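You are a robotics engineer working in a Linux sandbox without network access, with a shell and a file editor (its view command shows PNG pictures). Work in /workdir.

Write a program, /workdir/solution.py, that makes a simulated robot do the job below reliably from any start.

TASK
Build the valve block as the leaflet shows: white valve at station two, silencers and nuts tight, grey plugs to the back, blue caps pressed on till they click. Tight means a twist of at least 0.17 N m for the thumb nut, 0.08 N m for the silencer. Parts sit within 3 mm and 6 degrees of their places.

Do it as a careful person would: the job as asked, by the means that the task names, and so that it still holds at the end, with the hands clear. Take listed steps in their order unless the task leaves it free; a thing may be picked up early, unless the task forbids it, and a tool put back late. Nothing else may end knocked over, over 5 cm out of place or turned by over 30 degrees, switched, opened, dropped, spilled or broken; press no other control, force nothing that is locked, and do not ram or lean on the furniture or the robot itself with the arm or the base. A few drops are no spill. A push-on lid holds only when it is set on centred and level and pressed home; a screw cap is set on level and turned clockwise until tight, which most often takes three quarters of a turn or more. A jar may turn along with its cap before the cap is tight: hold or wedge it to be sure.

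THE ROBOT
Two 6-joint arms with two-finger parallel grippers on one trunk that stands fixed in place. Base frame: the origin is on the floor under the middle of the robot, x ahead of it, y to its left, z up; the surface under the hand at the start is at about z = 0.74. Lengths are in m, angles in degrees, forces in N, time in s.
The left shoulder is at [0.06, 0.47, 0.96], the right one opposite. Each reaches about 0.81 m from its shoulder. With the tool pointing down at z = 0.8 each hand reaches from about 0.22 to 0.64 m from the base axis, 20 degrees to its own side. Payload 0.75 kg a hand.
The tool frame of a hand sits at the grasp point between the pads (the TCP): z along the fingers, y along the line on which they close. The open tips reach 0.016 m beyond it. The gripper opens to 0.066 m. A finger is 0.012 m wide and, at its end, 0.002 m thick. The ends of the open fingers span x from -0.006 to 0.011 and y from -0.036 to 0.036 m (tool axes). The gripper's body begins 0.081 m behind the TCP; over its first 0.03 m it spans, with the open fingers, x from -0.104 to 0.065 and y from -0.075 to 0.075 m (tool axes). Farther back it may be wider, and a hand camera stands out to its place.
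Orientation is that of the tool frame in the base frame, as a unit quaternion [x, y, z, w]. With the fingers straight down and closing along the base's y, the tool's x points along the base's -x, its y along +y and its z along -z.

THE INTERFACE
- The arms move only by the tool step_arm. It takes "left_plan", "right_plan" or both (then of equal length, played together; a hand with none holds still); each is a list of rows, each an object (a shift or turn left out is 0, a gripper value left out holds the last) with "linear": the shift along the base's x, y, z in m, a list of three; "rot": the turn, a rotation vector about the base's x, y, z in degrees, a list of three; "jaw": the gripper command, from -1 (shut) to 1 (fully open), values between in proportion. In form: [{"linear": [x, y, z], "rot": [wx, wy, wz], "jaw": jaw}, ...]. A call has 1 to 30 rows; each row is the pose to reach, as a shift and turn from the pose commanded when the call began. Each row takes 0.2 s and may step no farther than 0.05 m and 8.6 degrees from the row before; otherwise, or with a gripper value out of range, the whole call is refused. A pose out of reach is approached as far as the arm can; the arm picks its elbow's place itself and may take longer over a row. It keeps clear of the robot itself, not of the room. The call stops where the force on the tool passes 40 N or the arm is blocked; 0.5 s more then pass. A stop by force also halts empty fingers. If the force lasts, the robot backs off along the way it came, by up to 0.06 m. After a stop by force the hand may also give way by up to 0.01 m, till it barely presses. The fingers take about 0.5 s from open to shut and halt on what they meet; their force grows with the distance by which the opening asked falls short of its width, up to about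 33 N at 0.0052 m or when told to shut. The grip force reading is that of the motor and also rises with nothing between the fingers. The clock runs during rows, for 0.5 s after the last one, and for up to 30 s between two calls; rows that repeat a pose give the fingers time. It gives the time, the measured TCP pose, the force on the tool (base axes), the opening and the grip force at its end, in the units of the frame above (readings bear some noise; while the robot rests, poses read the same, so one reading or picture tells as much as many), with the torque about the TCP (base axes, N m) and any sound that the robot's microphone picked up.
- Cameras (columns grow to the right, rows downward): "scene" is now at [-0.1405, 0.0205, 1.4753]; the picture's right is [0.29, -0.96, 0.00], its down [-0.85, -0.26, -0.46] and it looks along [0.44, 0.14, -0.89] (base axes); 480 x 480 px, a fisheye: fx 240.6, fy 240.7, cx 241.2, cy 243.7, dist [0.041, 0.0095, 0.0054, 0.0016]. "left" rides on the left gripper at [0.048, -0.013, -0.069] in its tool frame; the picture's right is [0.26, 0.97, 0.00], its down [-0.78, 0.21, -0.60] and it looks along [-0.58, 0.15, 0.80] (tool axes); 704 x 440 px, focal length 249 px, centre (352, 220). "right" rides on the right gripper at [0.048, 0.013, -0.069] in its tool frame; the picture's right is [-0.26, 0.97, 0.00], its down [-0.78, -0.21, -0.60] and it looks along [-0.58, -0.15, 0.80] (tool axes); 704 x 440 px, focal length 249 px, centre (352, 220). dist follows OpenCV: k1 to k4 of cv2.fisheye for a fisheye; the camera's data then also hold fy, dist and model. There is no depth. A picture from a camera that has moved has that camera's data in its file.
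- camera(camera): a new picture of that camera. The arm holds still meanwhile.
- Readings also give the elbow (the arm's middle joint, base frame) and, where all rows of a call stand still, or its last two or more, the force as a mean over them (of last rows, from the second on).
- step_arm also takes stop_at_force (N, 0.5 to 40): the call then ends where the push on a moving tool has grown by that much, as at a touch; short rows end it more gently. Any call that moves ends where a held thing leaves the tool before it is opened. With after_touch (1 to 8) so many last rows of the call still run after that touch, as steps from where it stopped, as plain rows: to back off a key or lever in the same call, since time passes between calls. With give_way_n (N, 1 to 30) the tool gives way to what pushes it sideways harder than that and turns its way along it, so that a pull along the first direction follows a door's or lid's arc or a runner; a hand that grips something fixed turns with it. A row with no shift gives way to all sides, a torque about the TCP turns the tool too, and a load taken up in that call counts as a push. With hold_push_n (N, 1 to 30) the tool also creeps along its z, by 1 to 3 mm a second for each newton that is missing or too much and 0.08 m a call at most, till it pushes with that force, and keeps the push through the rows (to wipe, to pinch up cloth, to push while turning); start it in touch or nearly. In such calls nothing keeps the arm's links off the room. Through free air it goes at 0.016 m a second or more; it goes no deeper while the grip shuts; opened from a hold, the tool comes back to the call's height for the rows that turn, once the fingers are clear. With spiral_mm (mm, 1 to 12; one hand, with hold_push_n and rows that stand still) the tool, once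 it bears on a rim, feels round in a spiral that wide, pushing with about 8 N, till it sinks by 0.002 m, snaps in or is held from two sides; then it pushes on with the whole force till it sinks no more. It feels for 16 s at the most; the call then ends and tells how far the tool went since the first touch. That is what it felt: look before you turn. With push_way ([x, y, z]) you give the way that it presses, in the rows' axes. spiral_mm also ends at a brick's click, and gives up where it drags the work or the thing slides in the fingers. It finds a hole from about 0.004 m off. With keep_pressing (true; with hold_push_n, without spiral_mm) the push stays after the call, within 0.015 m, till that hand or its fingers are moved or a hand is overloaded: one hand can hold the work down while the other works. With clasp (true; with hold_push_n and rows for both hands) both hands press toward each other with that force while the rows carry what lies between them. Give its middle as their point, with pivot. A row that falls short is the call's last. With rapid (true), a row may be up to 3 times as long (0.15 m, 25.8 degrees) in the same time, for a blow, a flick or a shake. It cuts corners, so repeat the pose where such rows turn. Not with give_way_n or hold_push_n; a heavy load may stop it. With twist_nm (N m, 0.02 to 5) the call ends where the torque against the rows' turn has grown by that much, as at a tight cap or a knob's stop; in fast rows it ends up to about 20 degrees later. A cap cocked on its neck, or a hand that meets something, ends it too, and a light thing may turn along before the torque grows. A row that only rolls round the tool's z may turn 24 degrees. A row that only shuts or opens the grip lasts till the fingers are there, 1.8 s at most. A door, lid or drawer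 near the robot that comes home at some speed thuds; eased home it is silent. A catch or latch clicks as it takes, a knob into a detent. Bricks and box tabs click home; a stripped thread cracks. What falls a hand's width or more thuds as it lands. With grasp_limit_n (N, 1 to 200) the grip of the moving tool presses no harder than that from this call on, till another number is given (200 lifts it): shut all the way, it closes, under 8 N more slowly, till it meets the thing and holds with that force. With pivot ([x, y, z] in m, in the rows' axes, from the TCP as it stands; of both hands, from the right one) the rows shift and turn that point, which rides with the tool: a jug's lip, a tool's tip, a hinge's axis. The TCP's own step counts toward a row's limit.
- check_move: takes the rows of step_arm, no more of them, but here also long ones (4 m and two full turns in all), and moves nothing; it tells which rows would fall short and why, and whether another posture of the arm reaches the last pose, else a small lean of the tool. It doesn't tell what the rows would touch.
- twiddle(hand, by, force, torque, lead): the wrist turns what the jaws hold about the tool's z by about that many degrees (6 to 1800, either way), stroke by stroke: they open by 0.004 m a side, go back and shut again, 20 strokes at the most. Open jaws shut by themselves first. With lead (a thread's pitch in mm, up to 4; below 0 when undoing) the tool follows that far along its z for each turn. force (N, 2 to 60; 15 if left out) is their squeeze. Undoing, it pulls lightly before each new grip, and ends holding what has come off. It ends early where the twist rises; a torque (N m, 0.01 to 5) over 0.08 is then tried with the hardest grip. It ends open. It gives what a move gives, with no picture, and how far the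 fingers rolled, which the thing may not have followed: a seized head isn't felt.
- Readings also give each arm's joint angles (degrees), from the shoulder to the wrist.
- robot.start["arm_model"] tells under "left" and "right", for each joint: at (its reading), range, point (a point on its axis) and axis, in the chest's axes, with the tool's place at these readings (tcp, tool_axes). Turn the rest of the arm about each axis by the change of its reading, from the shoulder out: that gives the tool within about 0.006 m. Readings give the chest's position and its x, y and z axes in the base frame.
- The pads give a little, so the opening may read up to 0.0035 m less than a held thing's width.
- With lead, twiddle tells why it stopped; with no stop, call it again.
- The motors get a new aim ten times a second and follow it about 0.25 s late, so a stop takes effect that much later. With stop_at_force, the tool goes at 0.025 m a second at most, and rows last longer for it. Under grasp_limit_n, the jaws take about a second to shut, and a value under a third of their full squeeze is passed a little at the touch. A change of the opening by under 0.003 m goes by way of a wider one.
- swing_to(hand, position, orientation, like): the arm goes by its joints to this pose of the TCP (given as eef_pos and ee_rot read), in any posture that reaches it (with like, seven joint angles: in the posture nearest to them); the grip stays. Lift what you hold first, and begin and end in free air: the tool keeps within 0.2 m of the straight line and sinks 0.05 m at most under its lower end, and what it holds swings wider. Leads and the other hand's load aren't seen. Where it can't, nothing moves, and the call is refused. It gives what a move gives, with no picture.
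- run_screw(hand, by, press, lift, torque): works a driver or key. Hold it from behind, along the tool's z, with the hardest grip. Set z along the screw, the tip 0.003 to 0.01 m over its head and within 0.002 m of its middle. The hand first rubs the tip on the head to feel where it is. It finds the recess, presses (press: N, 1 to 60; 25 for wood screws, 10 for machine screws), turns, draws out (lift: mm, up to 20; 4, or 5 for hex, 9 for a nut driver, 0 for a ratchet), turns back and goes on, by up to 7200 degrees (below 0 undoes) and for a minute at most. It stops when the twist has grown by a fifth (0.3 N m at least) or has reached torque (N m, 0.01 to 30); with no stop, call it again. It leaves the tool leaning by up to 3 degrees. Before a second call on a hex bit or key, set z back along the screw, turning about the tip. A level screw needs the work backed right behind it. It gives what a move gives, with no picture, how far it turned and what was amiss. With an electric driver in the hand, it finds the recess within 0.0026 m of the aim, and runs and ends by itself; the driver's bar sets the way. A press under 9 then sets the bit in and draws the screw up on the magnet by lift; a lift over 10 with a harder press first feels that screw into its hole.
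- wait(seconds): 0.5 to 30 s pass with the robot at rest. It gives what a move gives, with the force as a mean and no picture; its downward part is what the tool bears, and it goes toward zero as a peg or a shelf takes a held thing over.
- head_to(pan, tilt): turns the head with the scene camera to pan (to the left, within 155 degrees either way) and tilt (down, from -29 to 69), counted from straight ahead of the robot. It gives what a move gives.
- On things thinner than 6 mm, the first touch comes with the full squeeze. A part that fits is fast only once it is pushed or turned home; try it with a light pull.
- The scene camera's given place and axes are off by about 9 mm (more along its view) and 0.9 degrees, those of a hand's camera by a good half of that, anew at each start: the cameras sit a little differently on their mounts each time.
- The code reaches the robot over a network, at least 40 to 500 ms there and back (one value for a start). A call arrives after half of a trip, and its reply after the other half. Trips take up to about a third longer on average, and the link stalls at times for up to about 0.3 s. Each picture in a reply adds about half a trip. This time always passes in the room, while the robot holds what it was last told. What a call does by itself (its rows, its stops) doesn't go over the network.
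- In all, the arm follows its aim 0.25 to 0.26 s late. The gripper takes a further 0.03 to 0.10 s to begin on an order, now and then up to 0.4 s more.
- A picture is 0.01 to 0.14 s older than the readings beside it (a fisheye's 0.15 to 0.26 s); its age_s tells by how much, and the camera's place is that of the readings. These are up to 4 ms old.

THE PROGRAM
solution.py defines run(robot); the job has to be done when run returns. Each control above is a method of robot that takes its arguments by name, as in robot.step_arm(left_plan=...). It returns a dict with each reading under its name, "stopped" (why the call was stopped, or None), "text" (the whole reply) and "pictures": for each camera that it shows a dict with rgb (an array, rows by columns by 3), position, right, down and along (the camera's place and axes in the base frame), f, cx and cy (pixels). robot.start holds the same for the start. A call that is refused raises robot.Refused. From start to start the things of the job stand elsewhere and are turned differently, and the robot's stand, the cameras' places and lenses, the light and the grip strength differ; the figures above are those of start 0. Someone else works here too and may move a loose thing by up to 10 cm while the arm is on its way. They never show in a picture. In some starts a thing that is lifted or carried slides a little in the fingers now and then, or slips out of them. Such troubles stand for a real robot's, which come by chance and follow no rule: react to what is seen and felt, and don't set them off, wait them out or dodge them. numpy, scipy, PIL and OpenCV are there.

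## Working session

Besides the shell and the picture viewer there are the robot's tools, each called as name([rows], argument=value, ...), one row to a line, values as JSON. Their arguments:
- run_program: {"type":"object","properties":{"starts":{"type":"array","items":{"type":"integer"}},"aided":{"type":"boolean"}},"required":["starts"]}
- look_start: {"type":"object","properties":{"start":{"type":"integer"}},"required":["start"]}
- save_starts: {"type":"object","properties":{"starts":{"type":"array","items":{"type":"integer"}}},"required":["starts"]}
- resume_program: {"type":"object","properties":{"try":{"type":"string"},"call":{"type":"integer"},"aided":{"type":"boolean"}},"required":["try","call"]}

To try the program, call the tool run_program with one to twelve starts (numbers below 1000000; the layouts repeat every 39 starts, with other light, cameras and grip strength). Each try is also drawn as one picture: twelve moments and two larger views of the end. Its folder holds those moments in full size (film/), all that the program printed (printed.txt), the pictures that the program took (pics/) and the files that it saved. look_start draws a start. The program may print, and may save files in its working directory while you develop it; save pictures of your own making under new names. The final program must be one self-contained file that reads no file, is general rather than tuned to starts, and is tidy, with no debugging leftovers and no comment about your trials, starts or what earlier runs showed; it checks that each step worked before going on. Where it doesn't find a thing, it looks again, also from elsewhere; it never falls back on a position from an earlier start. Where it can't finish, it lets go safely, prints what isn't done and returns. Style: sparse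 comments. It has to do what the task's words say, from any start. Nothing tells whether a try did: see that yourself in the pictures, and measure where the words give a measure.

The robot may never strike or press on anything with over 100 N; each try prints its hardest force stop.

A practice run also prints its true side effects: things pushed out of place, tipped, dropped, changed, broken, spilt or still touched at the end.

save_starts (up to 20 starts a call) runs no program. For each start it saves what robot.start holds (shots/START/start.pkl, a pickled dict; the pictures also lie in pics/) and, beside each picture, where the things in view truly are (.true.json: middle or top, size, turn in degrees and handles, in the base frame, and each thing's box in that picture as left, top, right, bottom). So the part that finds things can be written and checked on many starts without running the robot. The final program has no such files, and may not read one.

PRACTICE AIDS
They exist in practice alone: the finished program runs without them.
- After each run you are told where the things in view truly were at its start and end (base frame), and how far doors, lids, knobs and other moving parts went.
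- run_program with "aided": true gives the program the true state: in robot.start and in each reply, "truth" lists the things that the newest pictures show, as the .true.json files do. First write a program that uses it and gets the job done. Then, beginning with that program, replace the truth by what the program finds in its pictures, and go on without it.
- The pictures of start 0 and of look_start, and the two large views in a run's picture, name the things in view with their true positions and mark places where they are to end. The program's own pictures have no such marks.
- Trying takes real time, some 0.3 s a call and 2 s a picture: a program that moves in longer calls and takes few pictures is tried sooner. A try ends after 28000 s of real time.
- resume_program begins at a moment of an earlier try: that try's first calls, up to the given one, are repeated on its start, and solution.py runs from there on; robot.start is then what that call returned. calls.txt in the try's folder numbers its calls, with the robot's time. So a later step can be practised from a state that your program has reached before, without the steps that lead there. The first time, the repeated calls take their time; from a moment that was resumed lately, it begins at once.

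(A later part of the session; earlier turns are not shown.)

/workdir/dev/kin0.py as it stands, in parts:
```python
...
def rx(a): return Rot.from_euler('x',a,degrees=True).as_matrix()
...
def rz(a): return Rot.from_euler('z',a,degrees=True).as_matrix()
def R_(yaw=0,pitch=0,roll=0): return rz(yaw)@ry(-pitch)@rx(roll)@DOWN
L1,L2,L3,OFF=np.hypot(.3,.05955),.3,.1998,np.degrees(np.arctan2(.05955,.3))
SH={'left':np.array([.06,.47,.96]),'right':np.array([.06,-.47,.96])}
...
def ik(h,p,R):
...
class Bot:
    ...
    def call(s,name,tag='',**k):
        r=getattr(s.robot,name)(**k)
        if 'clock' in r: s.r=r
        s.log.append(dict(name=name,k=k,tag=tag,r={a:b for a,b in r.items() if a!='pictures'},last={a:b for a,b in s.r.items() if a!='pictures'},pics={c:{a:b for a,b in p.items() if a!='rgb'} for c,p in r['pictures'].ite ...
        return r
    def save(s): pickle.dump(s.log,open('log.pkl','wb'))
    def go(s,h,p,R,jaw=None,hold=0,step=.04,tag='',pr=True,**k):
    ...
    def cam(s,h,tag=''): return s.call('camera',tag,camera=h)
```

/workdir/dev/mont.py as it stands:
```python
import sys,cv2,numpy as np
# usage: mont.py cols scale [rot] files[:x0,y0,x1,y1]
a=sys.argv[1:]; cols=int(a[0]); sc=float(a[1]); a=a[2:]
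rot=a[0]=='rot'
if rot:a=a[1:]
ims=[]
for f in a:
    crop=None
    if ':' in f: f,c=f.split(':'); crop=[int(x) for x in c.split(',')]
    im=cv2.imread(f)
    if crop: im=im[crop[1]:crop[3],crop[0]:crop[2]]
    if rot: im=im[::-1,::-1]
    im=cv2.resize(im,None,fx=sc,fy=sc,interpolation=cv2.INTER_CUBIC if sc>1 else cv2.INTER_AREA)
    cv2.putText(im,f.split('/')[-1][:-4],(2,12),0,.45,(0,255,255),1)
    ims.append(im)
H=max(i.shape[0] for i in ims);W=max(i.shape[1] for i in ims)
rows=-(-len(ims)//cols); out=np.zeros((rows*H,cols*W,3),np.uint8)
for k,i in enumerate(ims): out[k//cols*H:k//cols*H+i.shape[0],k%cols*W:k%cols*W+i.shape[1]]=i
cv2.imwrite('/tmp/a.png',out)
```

```bash
cd /workdir; cat >> dev/kin0.py <<'E'
def _cam(s):
    C=np.array([[.2567*s,.9665,0],[-.7747,.2058*s,-.5978],[-.5778,.1535*s,.8016]]).T
    u,_,v=np.linalg.svd(C); return np.array([.048,-.0128*s,-.0694]),u@v
CAM={'left':_cam(1),'right':_cam(-1)}
def view(b,h,target,d,yaw,pitch=0,roll=0,px=(352,130),zmin=.8,tag='',hop=.93):
    R=R_(yaw,pitch,roll); c,C=CAM[h]
    ray=R@C@np.array([(px[0]-352)/249,(px[1]-220)/249,1]); ray/=np.linalg.norm(ray)
    while (p:=np.array(target)-ray*d-R@c)[2]<zmin: d+=.005
    q=ik(h,p,R)
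    if q is None or np.linalg.norm(p-R[:,2]*L3-SH[h])>.6 or abs(q[5])>170 or q[4]>124: print('skip',tag,yaw); return
    p0,R0=b.cmd[h]
    if hop and p0[2]<hop: b.go(h,[*p0[:2],hop],R0,pr=False)
    if hop and p[2]<hop: b.go(h,[*p[:2],hop],R,pr=False)
    b.go(h,p,R,pr=False,hold=2); return b.cam(h,tag)
def things(r,n): return [t for t in r['truth'] if t['name']==n]
E
cat dev/kin0.py - > solution.py <<'E'
def run(robot):
    b=Bot(robot); S=robot.start
    print([(t['name'],t['centre'],t['yaw']) for t in S['truth']])
    m=things(S,'valve manifold')[0]; M=lambda x,y,z: np.array([*m['centre'][:2],.74])+rz(m['yaw'])@[x,y,z]
    b.go('right',[.3,-.6,1.0],R_(0)); b.go('left',[.3,.6,1.0],R_(0))
    b.call('head_to',pan=0,tilt=50); b.cam('scene','scene')
    for h,s in(('left',-1),('right',1)):
        for x,d,yaw,pi in((0,.26,0,0),(.06,.15,0,0),(.12,.13,0,0),(.1,.16,0,-30),(.1,.16,-60*s,0),(.11,.14,90*s,0),(.1,.15,150*s,0),(.05,.15,180*s,-10),(.05,.16,0,25)):
            view(b,h,M(x*s,0,.03),d,yaw,pi,zmin=.86 if pi<20 else .83,tag='manifold',hop=0)
        b.go(h,[.4,-.3*s,.95],R_(0))
        if h=='left':
            for n,zm,d in(('solenoid valve',.835,.12),('valve coil',.83,.1),('coil cap',.78,.09)):
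                t=min(things(S,n),key=lambda t:np.linalg.norm(np.array(t['centre'][:2])-[.4,.3]))
                for yaw,pi in((-130,0),(-60,20),(0,0),(0,-30),(80,10)): view(b,h,t['centre'],d,yaw,pi,zmin=zm,tag=n,hop=.86)
        else:
            for n in('seal plate','clamp bar'):
                t=things(S,n)[0]
                for x,yaw,pi,d in((0,0,0,.15),(0,0,-30,.15),(.07,60,10,.1),(-.07,0,20,.1)): view(b,h,t['centre']+rz(t['yaw'])@[x,0,0],d,t['yaw']+90+yaw,pi,zmin=.8,tag=n,hop=0)
            r=view(b,h,[.35,-.22,.74],.3,0,-20,tag='over',hop=0)
            for n,zm in(('thumb nut',.785),('silencer',.81)):
                t=things(r,n)[0]
                for yaw,pi in((0,0),(0,-30),(60,30),(120,20)): view(b,h,t['centre'],.09,yaw,pi,zmin=zm,tag=n,hop=.83)
        b.go(h,[*b.cmd[h][0][:2],.95],b.cmd[h][1]); b.go(h,[.3,-.6*s,1.0],R_(0))
    b.save()
E
cat > dev/ls.py <<'E'
import sys,pickle,glob
def load(run):
    L=pickle.load(open(f'{run}/log.pkl','rb')); F=[f for f in sorted(glob.glob(f'{run}/pics/*.png')) if '/000_' not in f]
    E=[e for e in L if e['pics']]
    for e,f in zip(E,F): e['file']=f
    return E
if __name__=='__main__':
    print(' '.join(e['file'] for e in load(sys.argv[1]) if e['tag'] in sys.argv[2:]))
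E
```

```text
(no output)
```

run_program(starts=[5], aided=true)

```text
start 5: the program crashed; ended at 149 s after 116 calls; force stops 0; side effects: none; picture: runs/005_start5/film.png
truly, at the start (base frame, m): valve manifold middle [0.486, -0.035, 0.785], turned -89.0 degrees; seal plate middle [0.572, -0.37, 0.757], turned -59.0 degrees; clamp bar middle [0.512, -0.405, 0.76], turned -59.0 degrees; solenoid valve middle [0.529, 0.198, 0.772], turned 102.0 degrees; valve coil middle [0.398, 0.163, 0.754], turned 130.0 degrees; solenoid valve middle [0.589, 0.128, 0.772], turned -26.0 degrees; valve coil middle [0.57, 0.301, 0.754], turned -15.0 degrees; solenoid valve middle [0.649, 0.244, 0.772], turned -78.0 degrees; valve coil middle [0.427, 0.222, 0.754], turned -136.0 degrees; solenoid valve middle [0.495, 0.264, 0.772], turned 126.0 degrees; valve coil middle [0.414, 0.283, 0.754], turned -68.0 degrees; coil cap middle [0.341, 0.032, 0.746], turned 92.0 degrees; coil cap middle [0.4, -0.078, 0.746], turned -145.0 degrees; thumb nut middle [0.339, -0.099, 0.747], turned -115.0 degrees; silencer middle [0.364, -0.151, 0.759], turned -66.0 degrees; thumb nut middle [0.34, -0.203, 0.747], turned -60.0 degrees
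truly, at the end (base frame, m): valve manifold middle [0.48, -0.037, 0.785], turned -91.0 degrees; seal plate middle [0.572, -0.37, 0.757], turned -59.0 degrees; clamp bar middle [0.512, -0.405, 0.76], turned -59.0 degrees; solenoid valve middle [0.529, 0.198, 0.772], turned 102.0 degrees; valve coil middle [0.398, 0.163, 0.754], turned 130.0 degrees; solenoid valve middle [0.589, 0.128, 0.772], turned -26.0 degrees; valve coil middle [0.57, 0.301, 0.754], turned -15.0 degrees; solenoid valve middle [0.649, 0.244, 0.772], turned -78.0 degrees; valve coil middle [0.427, 0.222, 0.754], turned -136.0 degrees; solenoid valve middle [0.495, 0.264, 0.772], turned 126.0 degrees; valve coil middle [0.414, 0.283, 0.754], turned -68.0 degrees; coil cap middle [0.266, 0.08, 0.746], turned 103.0 degrees; coil cap middle [0.341, 0.032, 0.746], turned 92.0 degrees; coil cap middle [0.292, -0.111, 0.746], turned -147.0 degrees; coil cap middle [0.4, -0.078, 0.746], turned -145.0 degrees; thumb nut middle [0.339, -0.099, 0.747], turned -115.0 degrees
: row 9 (row 9: joint 6 at its end (1 is at the shoulder); short by 0.004 m and 7.0 degrees)']
left [0.402  0.3057 0.86  ] err [ 48.5 -30.6 -13.9] None [-0.4, 0.1, -5.8] ['left hand out of reach, approached as far as the arm can: row 1 (row 1: joint 6 at its end (1 is at the shoulder); short by 0.001 m and 7.0 degrees)']
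left [0.4186 0.2843 0.86  ] err [ 33.2  -8.2 -12.7] None [-0.4, 0.4, -4.6] ['left hand out of reach, approached as far as the arm can: row 1 (row 1: joint 6 at its end (1 is at the shoulder); short by 0.004 m and 7.0 degrees)']
left [0.4112 0.2742 0.86  ] err [ 80.8  -0.6 -14.5] None [20.7, -8.2, -2.1] ['left hand out of reach, approached as far as the arm can: row 2 (row 2: joint 6 at its end (1 is at the shoulder); short by 0.004 m and 7.0 degrees)']
left [0.3335 0.0159 0.86  ] err [158.3 259.  -14.5] None [4.4, -2.5, -2.9] ['left hand out of reach, approached as far as the arm can: row 1 (row 1: joint 6 at its end (1 is at the shoulder); short by 0.014 m and 8.0 degrees)']
left [0.3487 0.0286 0.86  ] err [141.6 246.8 -14.6] None [15.1, -4.9, -2.8] ['left hand out of reach, approached as far as the arm can: row 1 (row 1: joint 6 at its end (1 is at the shoulder); short by 0.001 m and 7.0 degrees)']
left [0.3582 0.0366 0.86  ] err [133.4 242.5 -17.2] None [7.8, -4.0, -3.1] ['left hand out of reach, approached as far as the arm can: row 1 (row 1: joint 6 at its end (1 is at the shoulder); short by 0.001 m and 7.0 degrees)']
skip coil cap 0
left [0.3383 0.0433 0.86  ] err [148.3 235.  -19.5] None [-0.7, 0.5, -5.5] ['left hand out of reach, approached as far as the arm can: row 1 (row 1: joint 6 at its end (1 is at the shoulder); short by 0.001 m and 8.0 degrees)']
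left [0.3383 0.0433 0.95  ] err [150.2 236.2 -71.9] None [0.1, -0.1, -4.8] ['left hand out of reach, approached as far as the arm can: row 4 (row 4: joint 6 at its end (1 is at the shoulder); short by 0.023 m and 1.0 degrees)']
left [0.3 0.6 1. ] err [154.  232.4 -55. ] None [-11.2, -6.5, -0.6] []
skip manifold 0
skip manifold 0
right [ 0.4  -0.3   0.95] err [-2.1  1.6 -5.6] None [9.1, 4.9, 0.4] []
skip seal plate 31.0
Traceback (most recent call last):
  File "solution.py", line 86, in run
    t=things(r,n)[0]
      ~~~~~~~~~~~^^^
IndexError: list index out of range
```

```bash
cd /workdir/runs/005_start5/pics; ls *.png | tr '\n' ' '; F=($(ls *right.png)); python3 ../../../dev/mont.py 2 1 rot ${F[@]:1:7} $(ls *scene.png | tail -1):0,40,480,480
```

```text
000_left.png 000_right.png 000_scene.png 005_scene.png 007_left.png 010_left.png 012_left.png 015_left.png 017_left.png 020_left.png 025_left.png 030_left.png 034_left.png 039_left.png 044_left.png 048_left.png 053_left.png 058_left.png 062_left.png 067_left.png 071_left.png 076_left.png 080_left.png 086_right.png 088_right.png 090_right.png 093_right.png 095_right.png 097_right.png 100_right.png 103_right.png 106_right.png 108_right.png 110_right.png 113_right.png 115_right.png 117_right.png 120_right.png 123_right.png 128_right.png 132_right.png 137_right.png 
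```

View /tmp/a.png

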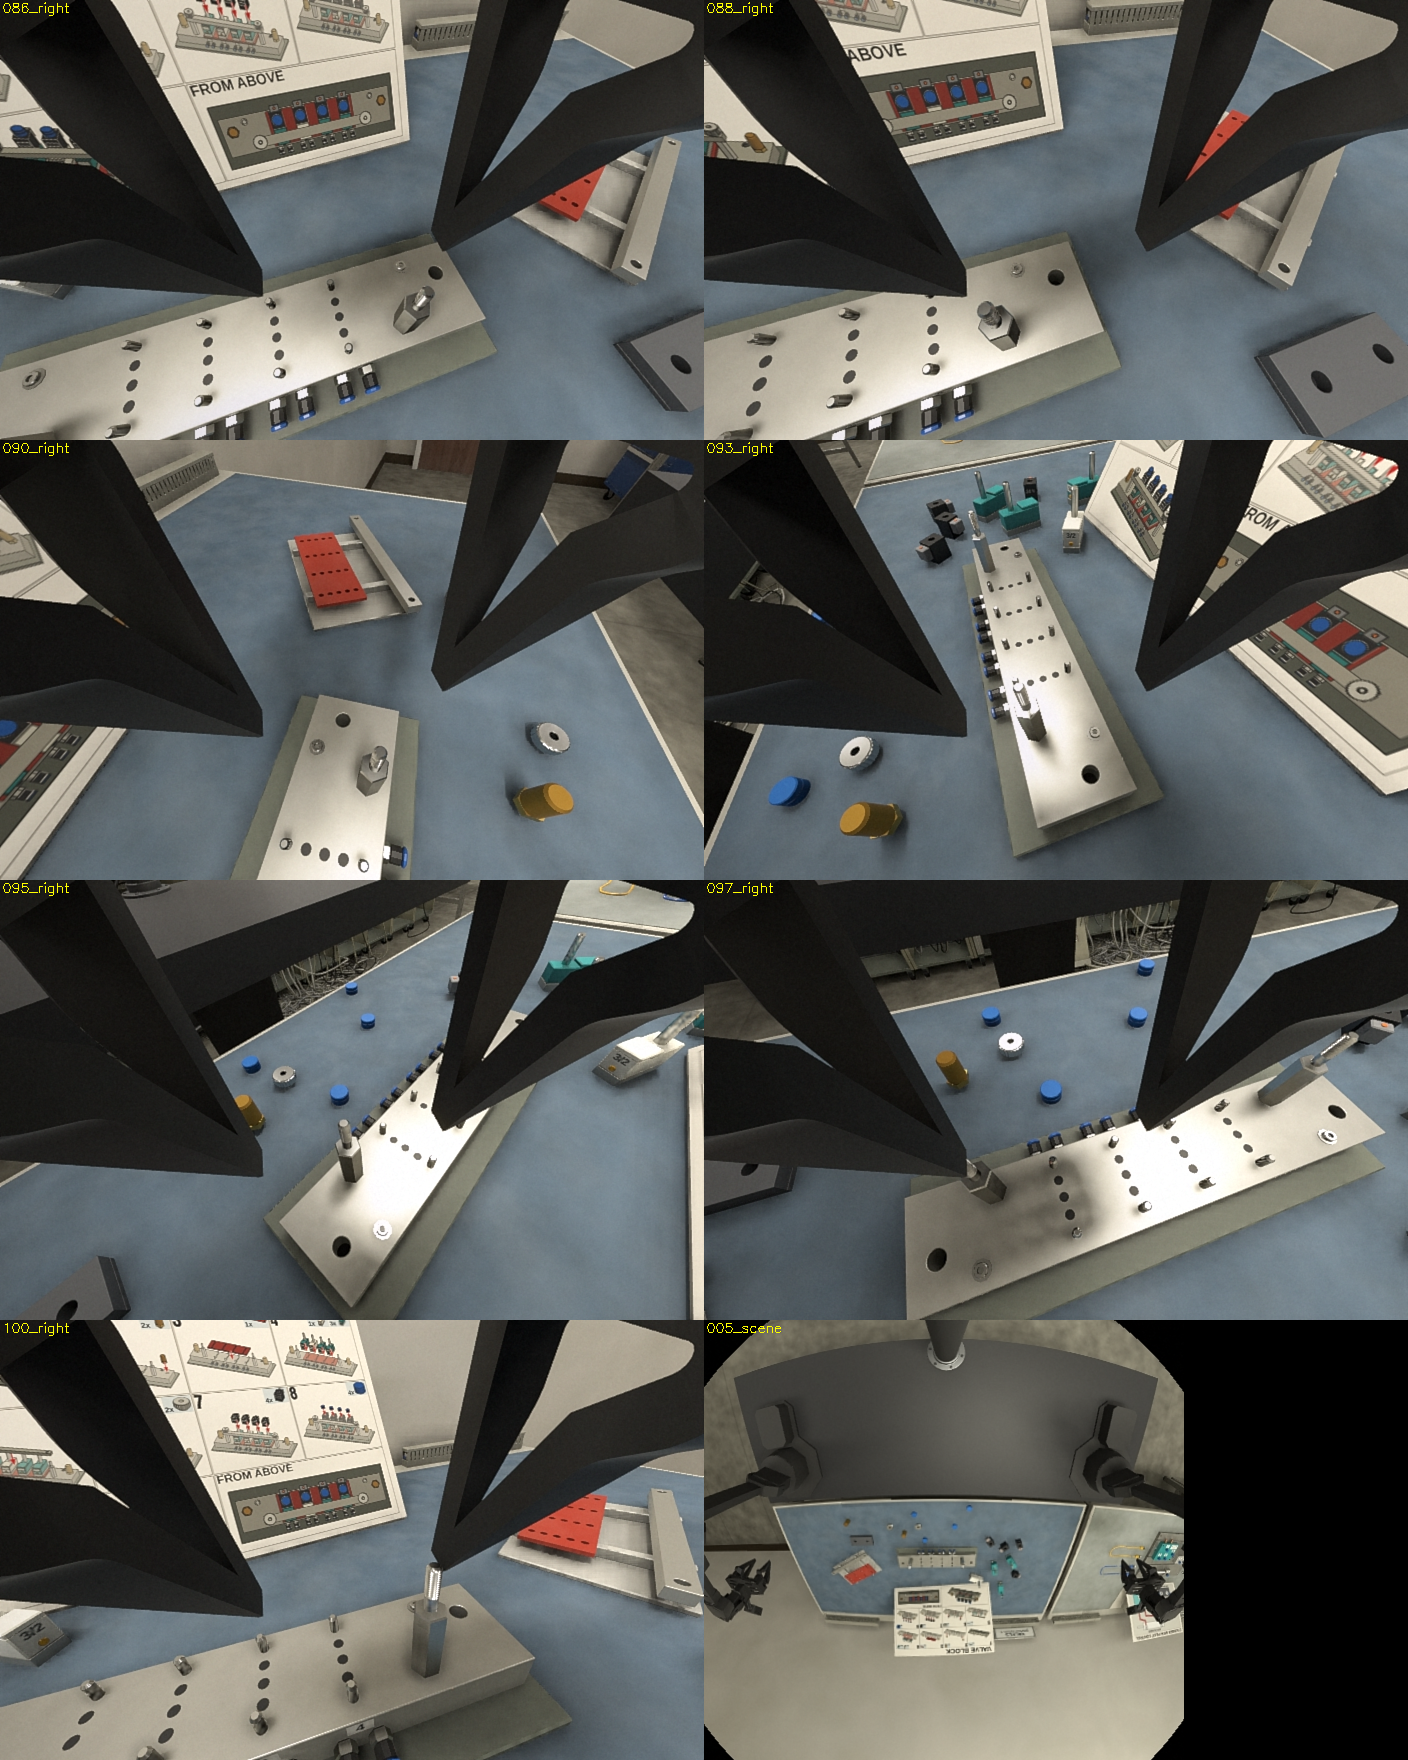

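```bash
cd /workdir/runs/005_start5/pics; C=:150,0,560,250; python3 ../../../dev/mont.py 3 1.15 rot 103_right.png$C 106_right.png$C 108_right.png$C 115_right.png$C 123_right.png$C 132_right.png$C 137_right.png$C 025_left.png$C 030_left.png$C 034_left.png$C 039_left.png$C 048_left.png$C
```

```text
(no output)
```

View /tmp/a.png

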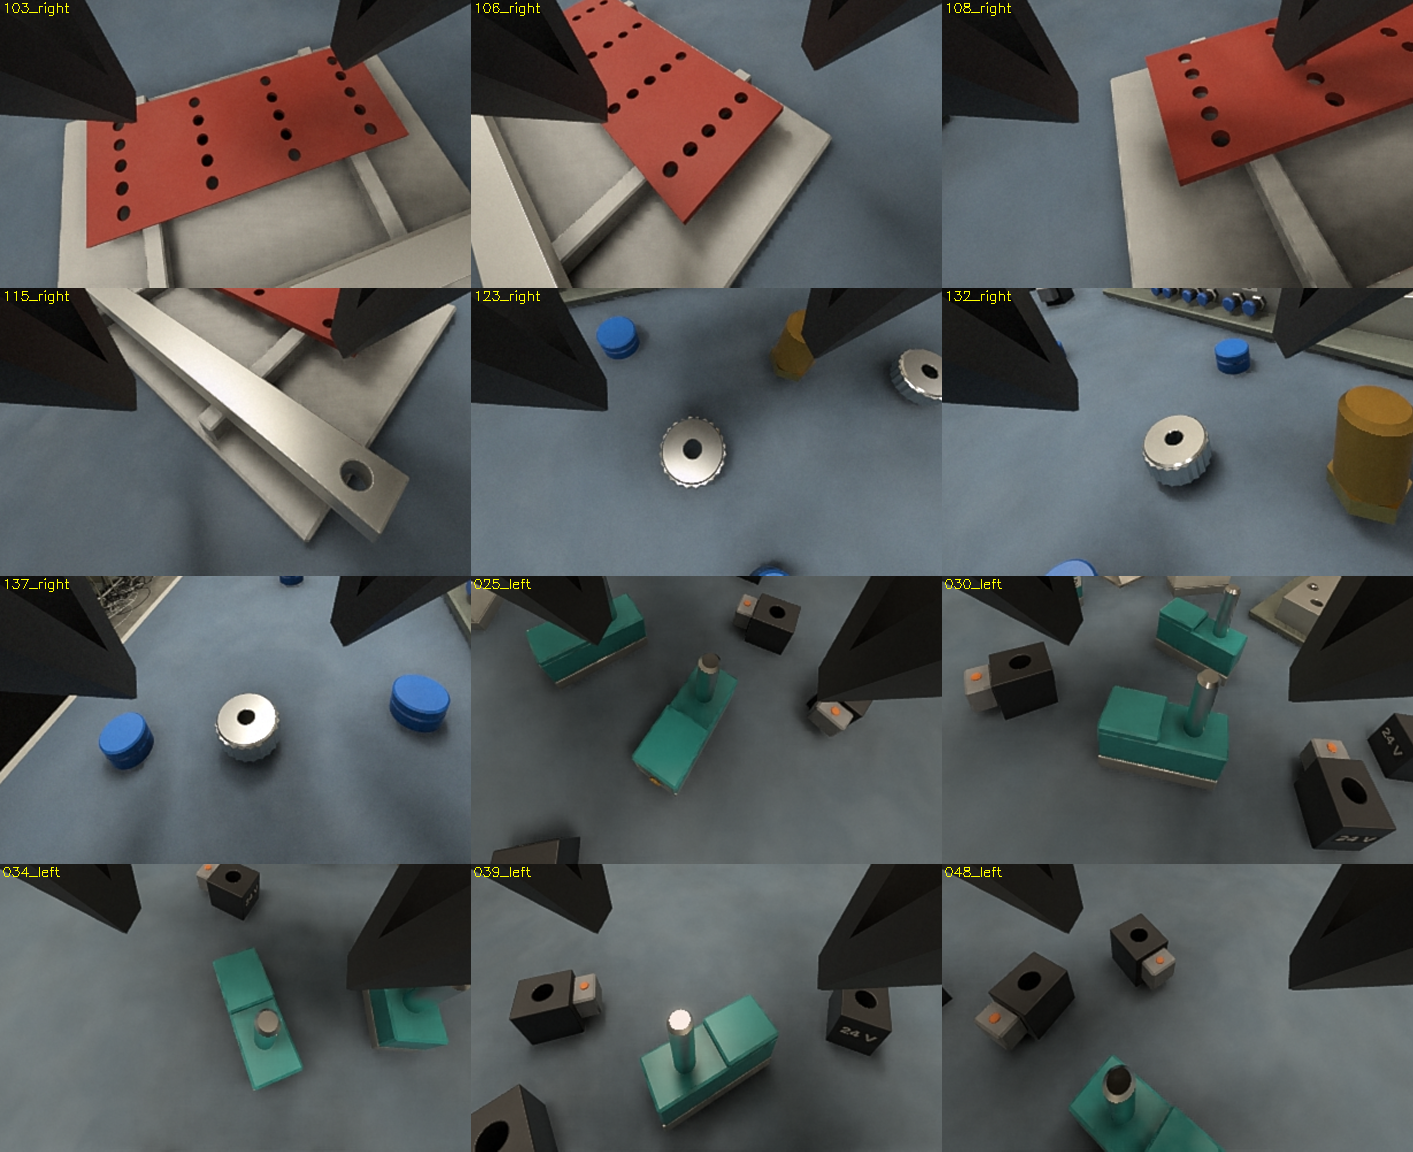

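```bash
cd /workdir; cat > /tmp/t.py <<'E'
import cv2,numpy as np,sys
sys.path.insert(0,'dev'); from ls import load
E=[e for e in load('runs/004_start0') if e['tag']=='jaw']
print([(e['file'][-12:],e['last']['left_gripper_width']) for e in E])
ims=[]
for e in (E[0],E[3]):
    im=cv2.imread(e['file']); im=(255*(im/255)**.5).astype(np.uint8)
    im=cv2.resize(cv2.GaussianBlur(im,(0,0),.7),None,fx=2,fy=2,interpolation=cv2.INTER_CUBIC)
    for x in range(0,704,50):
        for y in range(150,440,50): cv2.drawMarker(im,(2*x,2*y),(0,255,0),0,6)
        cv2.putText(im,str(x),(2*x,295),0,.4,(0,0,255))
    for y in range(150,440,50): cv2.putText(im,str(y),(2,2*y+14),0,.4,(0,0,255))
    ims.append(im[280:])
cv2.imwrite('/tmp/a.png',np.vstack(ims))
E
python3 /tmp/t.py
```

```text
[('120_left.png', 0.066), ('122_left.png', 0.05), ('125_left.png', 0.033), ('127_left.png', 0.023), ('129_left.png', 0.0129), ('131_left.png', 0.0)]
```

View /tmp/a.png

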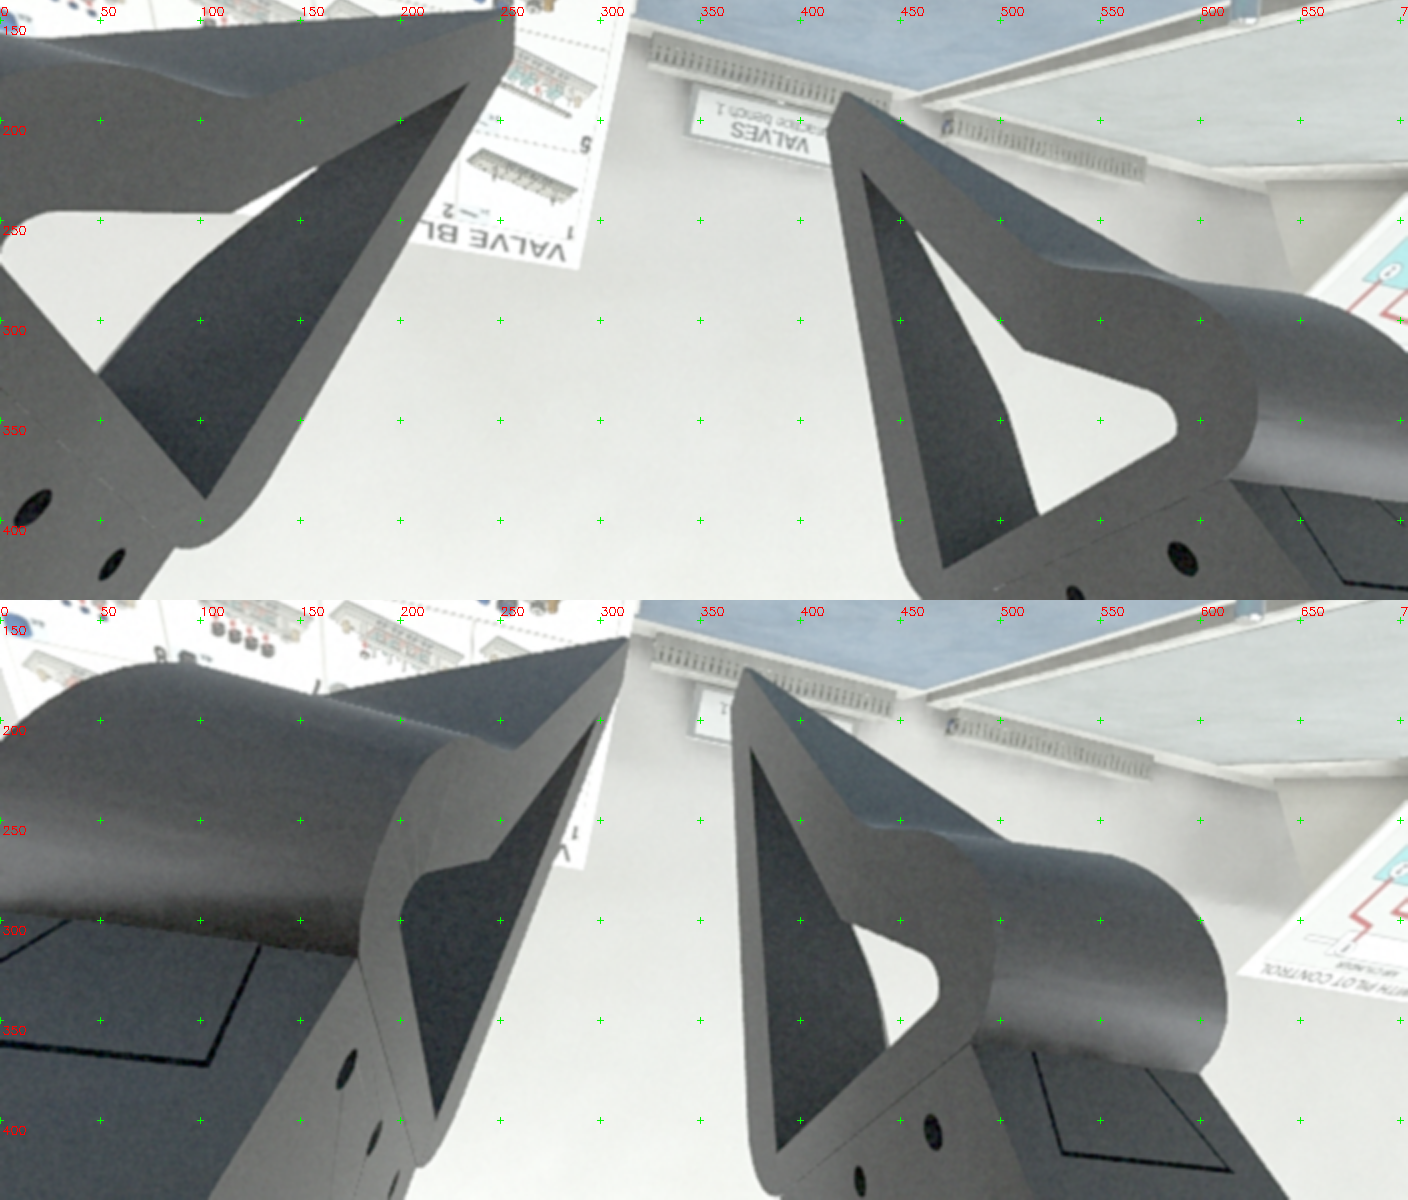

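```bash
cd /workdir; cat > /tmp/t.py <<'E'
import sys; sys.path.insert(0,'dev')
from kin0 import *
from scipy.optimize import least_squares
np.set_printoptions(suppress=True,precision=1)
c,C=CAM['left']
def pr(P,w,s):
    v=C.T@(np.array([P[0],s*(P[1]+w/2),P[2]])/1000-c); return 249*v[:2]/v[2]+[352,220]
O={'tip':[(256.5,145),(421.5,186),(314,158.5),(371,174)],
'pad':[(257,166),(413.5,205),(310.5,179),(366,193)],
'apex':[(234.5,181.5),(430.5,224),(297,201),(375.5,213)],
'bot':[(103.5,389),(472,424.5),(218,401),(388.5,416.5)],
'kink':[(117.5,246.5),(512,315),(245,269),(421.5,300)],
'okink':[(124,188.5),(525,271),(257.5,214),(432.5,253)],
'hole':[(16.5,393.5),(591.5,419),(173,374.5),(466.5,405.5)],
'bb':[None,(614,379),(179,318),(486.5,361)]}
V=[(66,-1),(66,1),(23,-1),(23,1)]
for k,o in O.items():
    r=least_squares(lambda P:np.concatenate([pr(P,*v)-u for v,u in zip(V,o) if u]),[0,0,0.]); print(k,r.x,r.fun)
def line(obs,z):
    def f(P):
        out=[]
        for v,(a,b) in zip(V,obs):
            a=np.array(a);d=np.array(b)-a;n=np.array([-d[1],d[0]])/np.hypot(*d); out.append((pr([*P,z],*v)-a)@n)
        return out
    r=least_squares(f,[0,0.]); print(z,r.x,r.fun)
for z in(15,0,-20,-30): line([((252.5,144.5),(0,160)),((426.5,187.5),(585,276)),((311,158.5),(165,188)),((375,174.5),(503,260))],z)
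for z in(5,-20,-40): line([((257,166),(135,377.5)),((413.5,205),(448.5,412.5)),((310.5,179),(221,407)),((366,193),(375,415))],z)
E
python3 /tmp/t.py
```

```text
tip [-6.5  8.  51.5] [12.7  3.1 -0.2 -0.5 -2.   0.1 13.2  2.3]
pad [-17.4   7.6  49.4] [10.6  3.5 -0.1 -1.6 -1.6  0.1 11.3  2.1]
apex [-15.4  10.7  27.3] [12.5  4.1 -0.7  1.9 -1.  -4.6 13.1  3.8]
bot [-38.2  17.1 -44.9] [21.1  4.7  1.8  0.3 -5.   0.6 22.3  2.7]
kink [ -2.6  15.9 -28.5] [23.5  5.5  2.5  0.4 -5.8 -0.3 25.   3.8]
okink [  9.4  15.5 -22.1] [25.9  5.6  3.5  0.  -7.   0.5 26.7  4. ]
hole [ -3.1  16.7 -53.4] [  4.1 -21.4 -12.6   6.5   4.4  12.6  21.4  11.3]
bb [  7.3  17.  -48. ] [-13.3  -2.6   6.3   2.5  21.6   2.9]
15 [ 3.4 18.7] [-4.9 -0.7 -0.6 -5.7]
0 [ 6.9 24.5] [-5.7 -0.9 -0.6 -6.7]
-20 [11.5 32.2] [-7.1 -1.4 -0.5 -8.7]
-30 [13.9 36. ] [ -8.2  -1.9  -0.3 -10.3]
5 [-31.6  11.4] [-13.4  -1.2   0.4 -14.2]
-20 [-41.7  14.4] [-15.4  -1.    0.9 -16.6]
-40 [-50.   16.8] [-17.5  -0.7   1.6 -19.1]
```

```bash
cd /workdir; python3 - <<'E'
s=open('/tmp/t.py').read()
s=s.replace("for k,o in O.items():\n","""c0,C0=c.copy(),C.copy()
def f(x):
    global c,C
    c=c0+[0,x[0]/1000,0]; C=rx(x[1])@rz(x[2])@C0
    return np.concatenate([pr(x[3+3*i:6+3*i],*v)-u for i,o in enumerate(O.values()) for v,u in zip(V,o) if u])
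r=least_squares(f,np.zeros(3+3*len(O))); f(r.x); print(r.x[:3],c0,C0.T.round(3).tolist())
for k,o in O.items():
""",1)
exec(s)
E
```

```text
[5.9 0.  1.6] [ 0.  -0.  -0.1] [[0.257, 0.966, -0.0], [-0.775, 0.206, -0.598], [-0.578, 0.153, 0.802]]
tip [ 5.5  0.9 24.3] [ 2.3  2.8  1.4 -2.3  0.1  1.4  3.1 -1. ]
pad [-3.9  1.1 24.6] [ 1.3  3.4  1.2 -3.2  0.1  1.2  2.3 -0.8]
apex [-2.3  3.5  7.1] [ 1.6  4.1  0.7 -0.2  1.1 -3.3  2.6  0.4]
bot [-22.3   9.2 -49.3] [ 7.4  4.3  3.9 -1.9  0.4  0.9  7.7 -0.3]
kink [  7.9   7.1 -36.9] [ 3.9  5.2  3.2 -3.6 -0.3  1.4  4.3 -2.1]
okink [ 17.8   6.3 -32.4] [ 4.   5.3  4.1 -4.5 -1.1  3.1  4.  -3.3]
hole [  4.   10.  -55.4] [-17.9 -22.5 -19.8   1.6   5.3  12.   -7.    5.3]
bb [ 16.1   9.3 -52.8] [-0.6 -4.4  0.4  4.8  2.5 -1.2]
15 [7.6 5.9] [-3.3 -2.7 -1.  -2.1]
0 [10.9 12.1] [-4.3 -3.5 -1.3 -3. ]
-20 [15.3 20.3] [-6.2 -5.2 -1.9 -4.8]
-30 [17.6 24.4] [-7.6 -6.6 -2.3 -6.2]
5 [-12.5   3.6] [-3.9 -1.9 -0.8 -3.5]
-20 [-23.    6.7] [-5.5 -2.4 -1.2 -5.4]
-40 [-31.5   9.3] [-7.2 -2.9 -1.5 -7.6]
```

```bash
cd /workdir; python3 - <<'E'
s=open('/tmp/t.py').read()
s=s.replace("for k,o in O.items():\n","""c0,C0=c.copy(),C.copy(); O.pop('hole')
def f(x):
    global c,C
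    c=c0+[0,x[0]/1000,0]; C=rx(x[1])@rz(x[2])@C0
    return np.concatenate([pr(x[3+3*i:6+3*i],*v)-u for i,o in enumerate(O.values()) for v,u in zip(V,o) if u])
r=least_squares(f,np.zeros(3+3*len(O))); f(r.x); print(r.x[:3])
for k,o in O.items():
""",1)
exec(s)
E
```

```text
[5.6 0.2 0.1]
tip [ 6.5  0.4 22.5] [ 1.2  0.4  0.3 -0.2  0.1  0.8  1.6 -0.3]
pad [-2.2  0.4 21.8] [-0.4  1.   0.1 -1.3  0.   0.6  0.2 -0.4]
apex [-0.5  2.6  4.7] [-0.6  1.2 -0.8  2.   1.1 -4.1 -0.1  1. ]
bot [-18.    7.1 -50.4] [-1.   0.4 -0.5 -0.1  0.1 -0.7 -0.7 -0.1]
kink [  9.2   6.2 -37.8] [-0.7  0.3 -0.4 -0.   0.1 -0.  -0.5 -0.6]
okink [ 18.4   5.7 -33.1] [ 0.9  0.   0.8 -0.2 -0.6  1.6  0.7 -1.2]
bb [ 18.1   8.2 -53.5] [-0.  -0.4  0.   0.3  0.2 -0. ]
15 [8.3 4.3] [-0.1  0.1 -0.1 -0.3]
0 [11.7 10. ] [ 0.   0.2 -0.1 -0.3]
-20 [16.3 17.6] [ 0.3  0.4 -0.2 -0.2]
-30 [18.5 21.5] [ 0.5  0.6 -0.2 -0.1]
5 [-8.9  2.2] [ 0.   0.1 -0.1 -0.2]
-20 [-18.1   4.8] [ 0.5  0.4 -0.3 -0.1]
-40 [-25.4   6.8] [ 1.1  0.8 -0.4  0. ]
```

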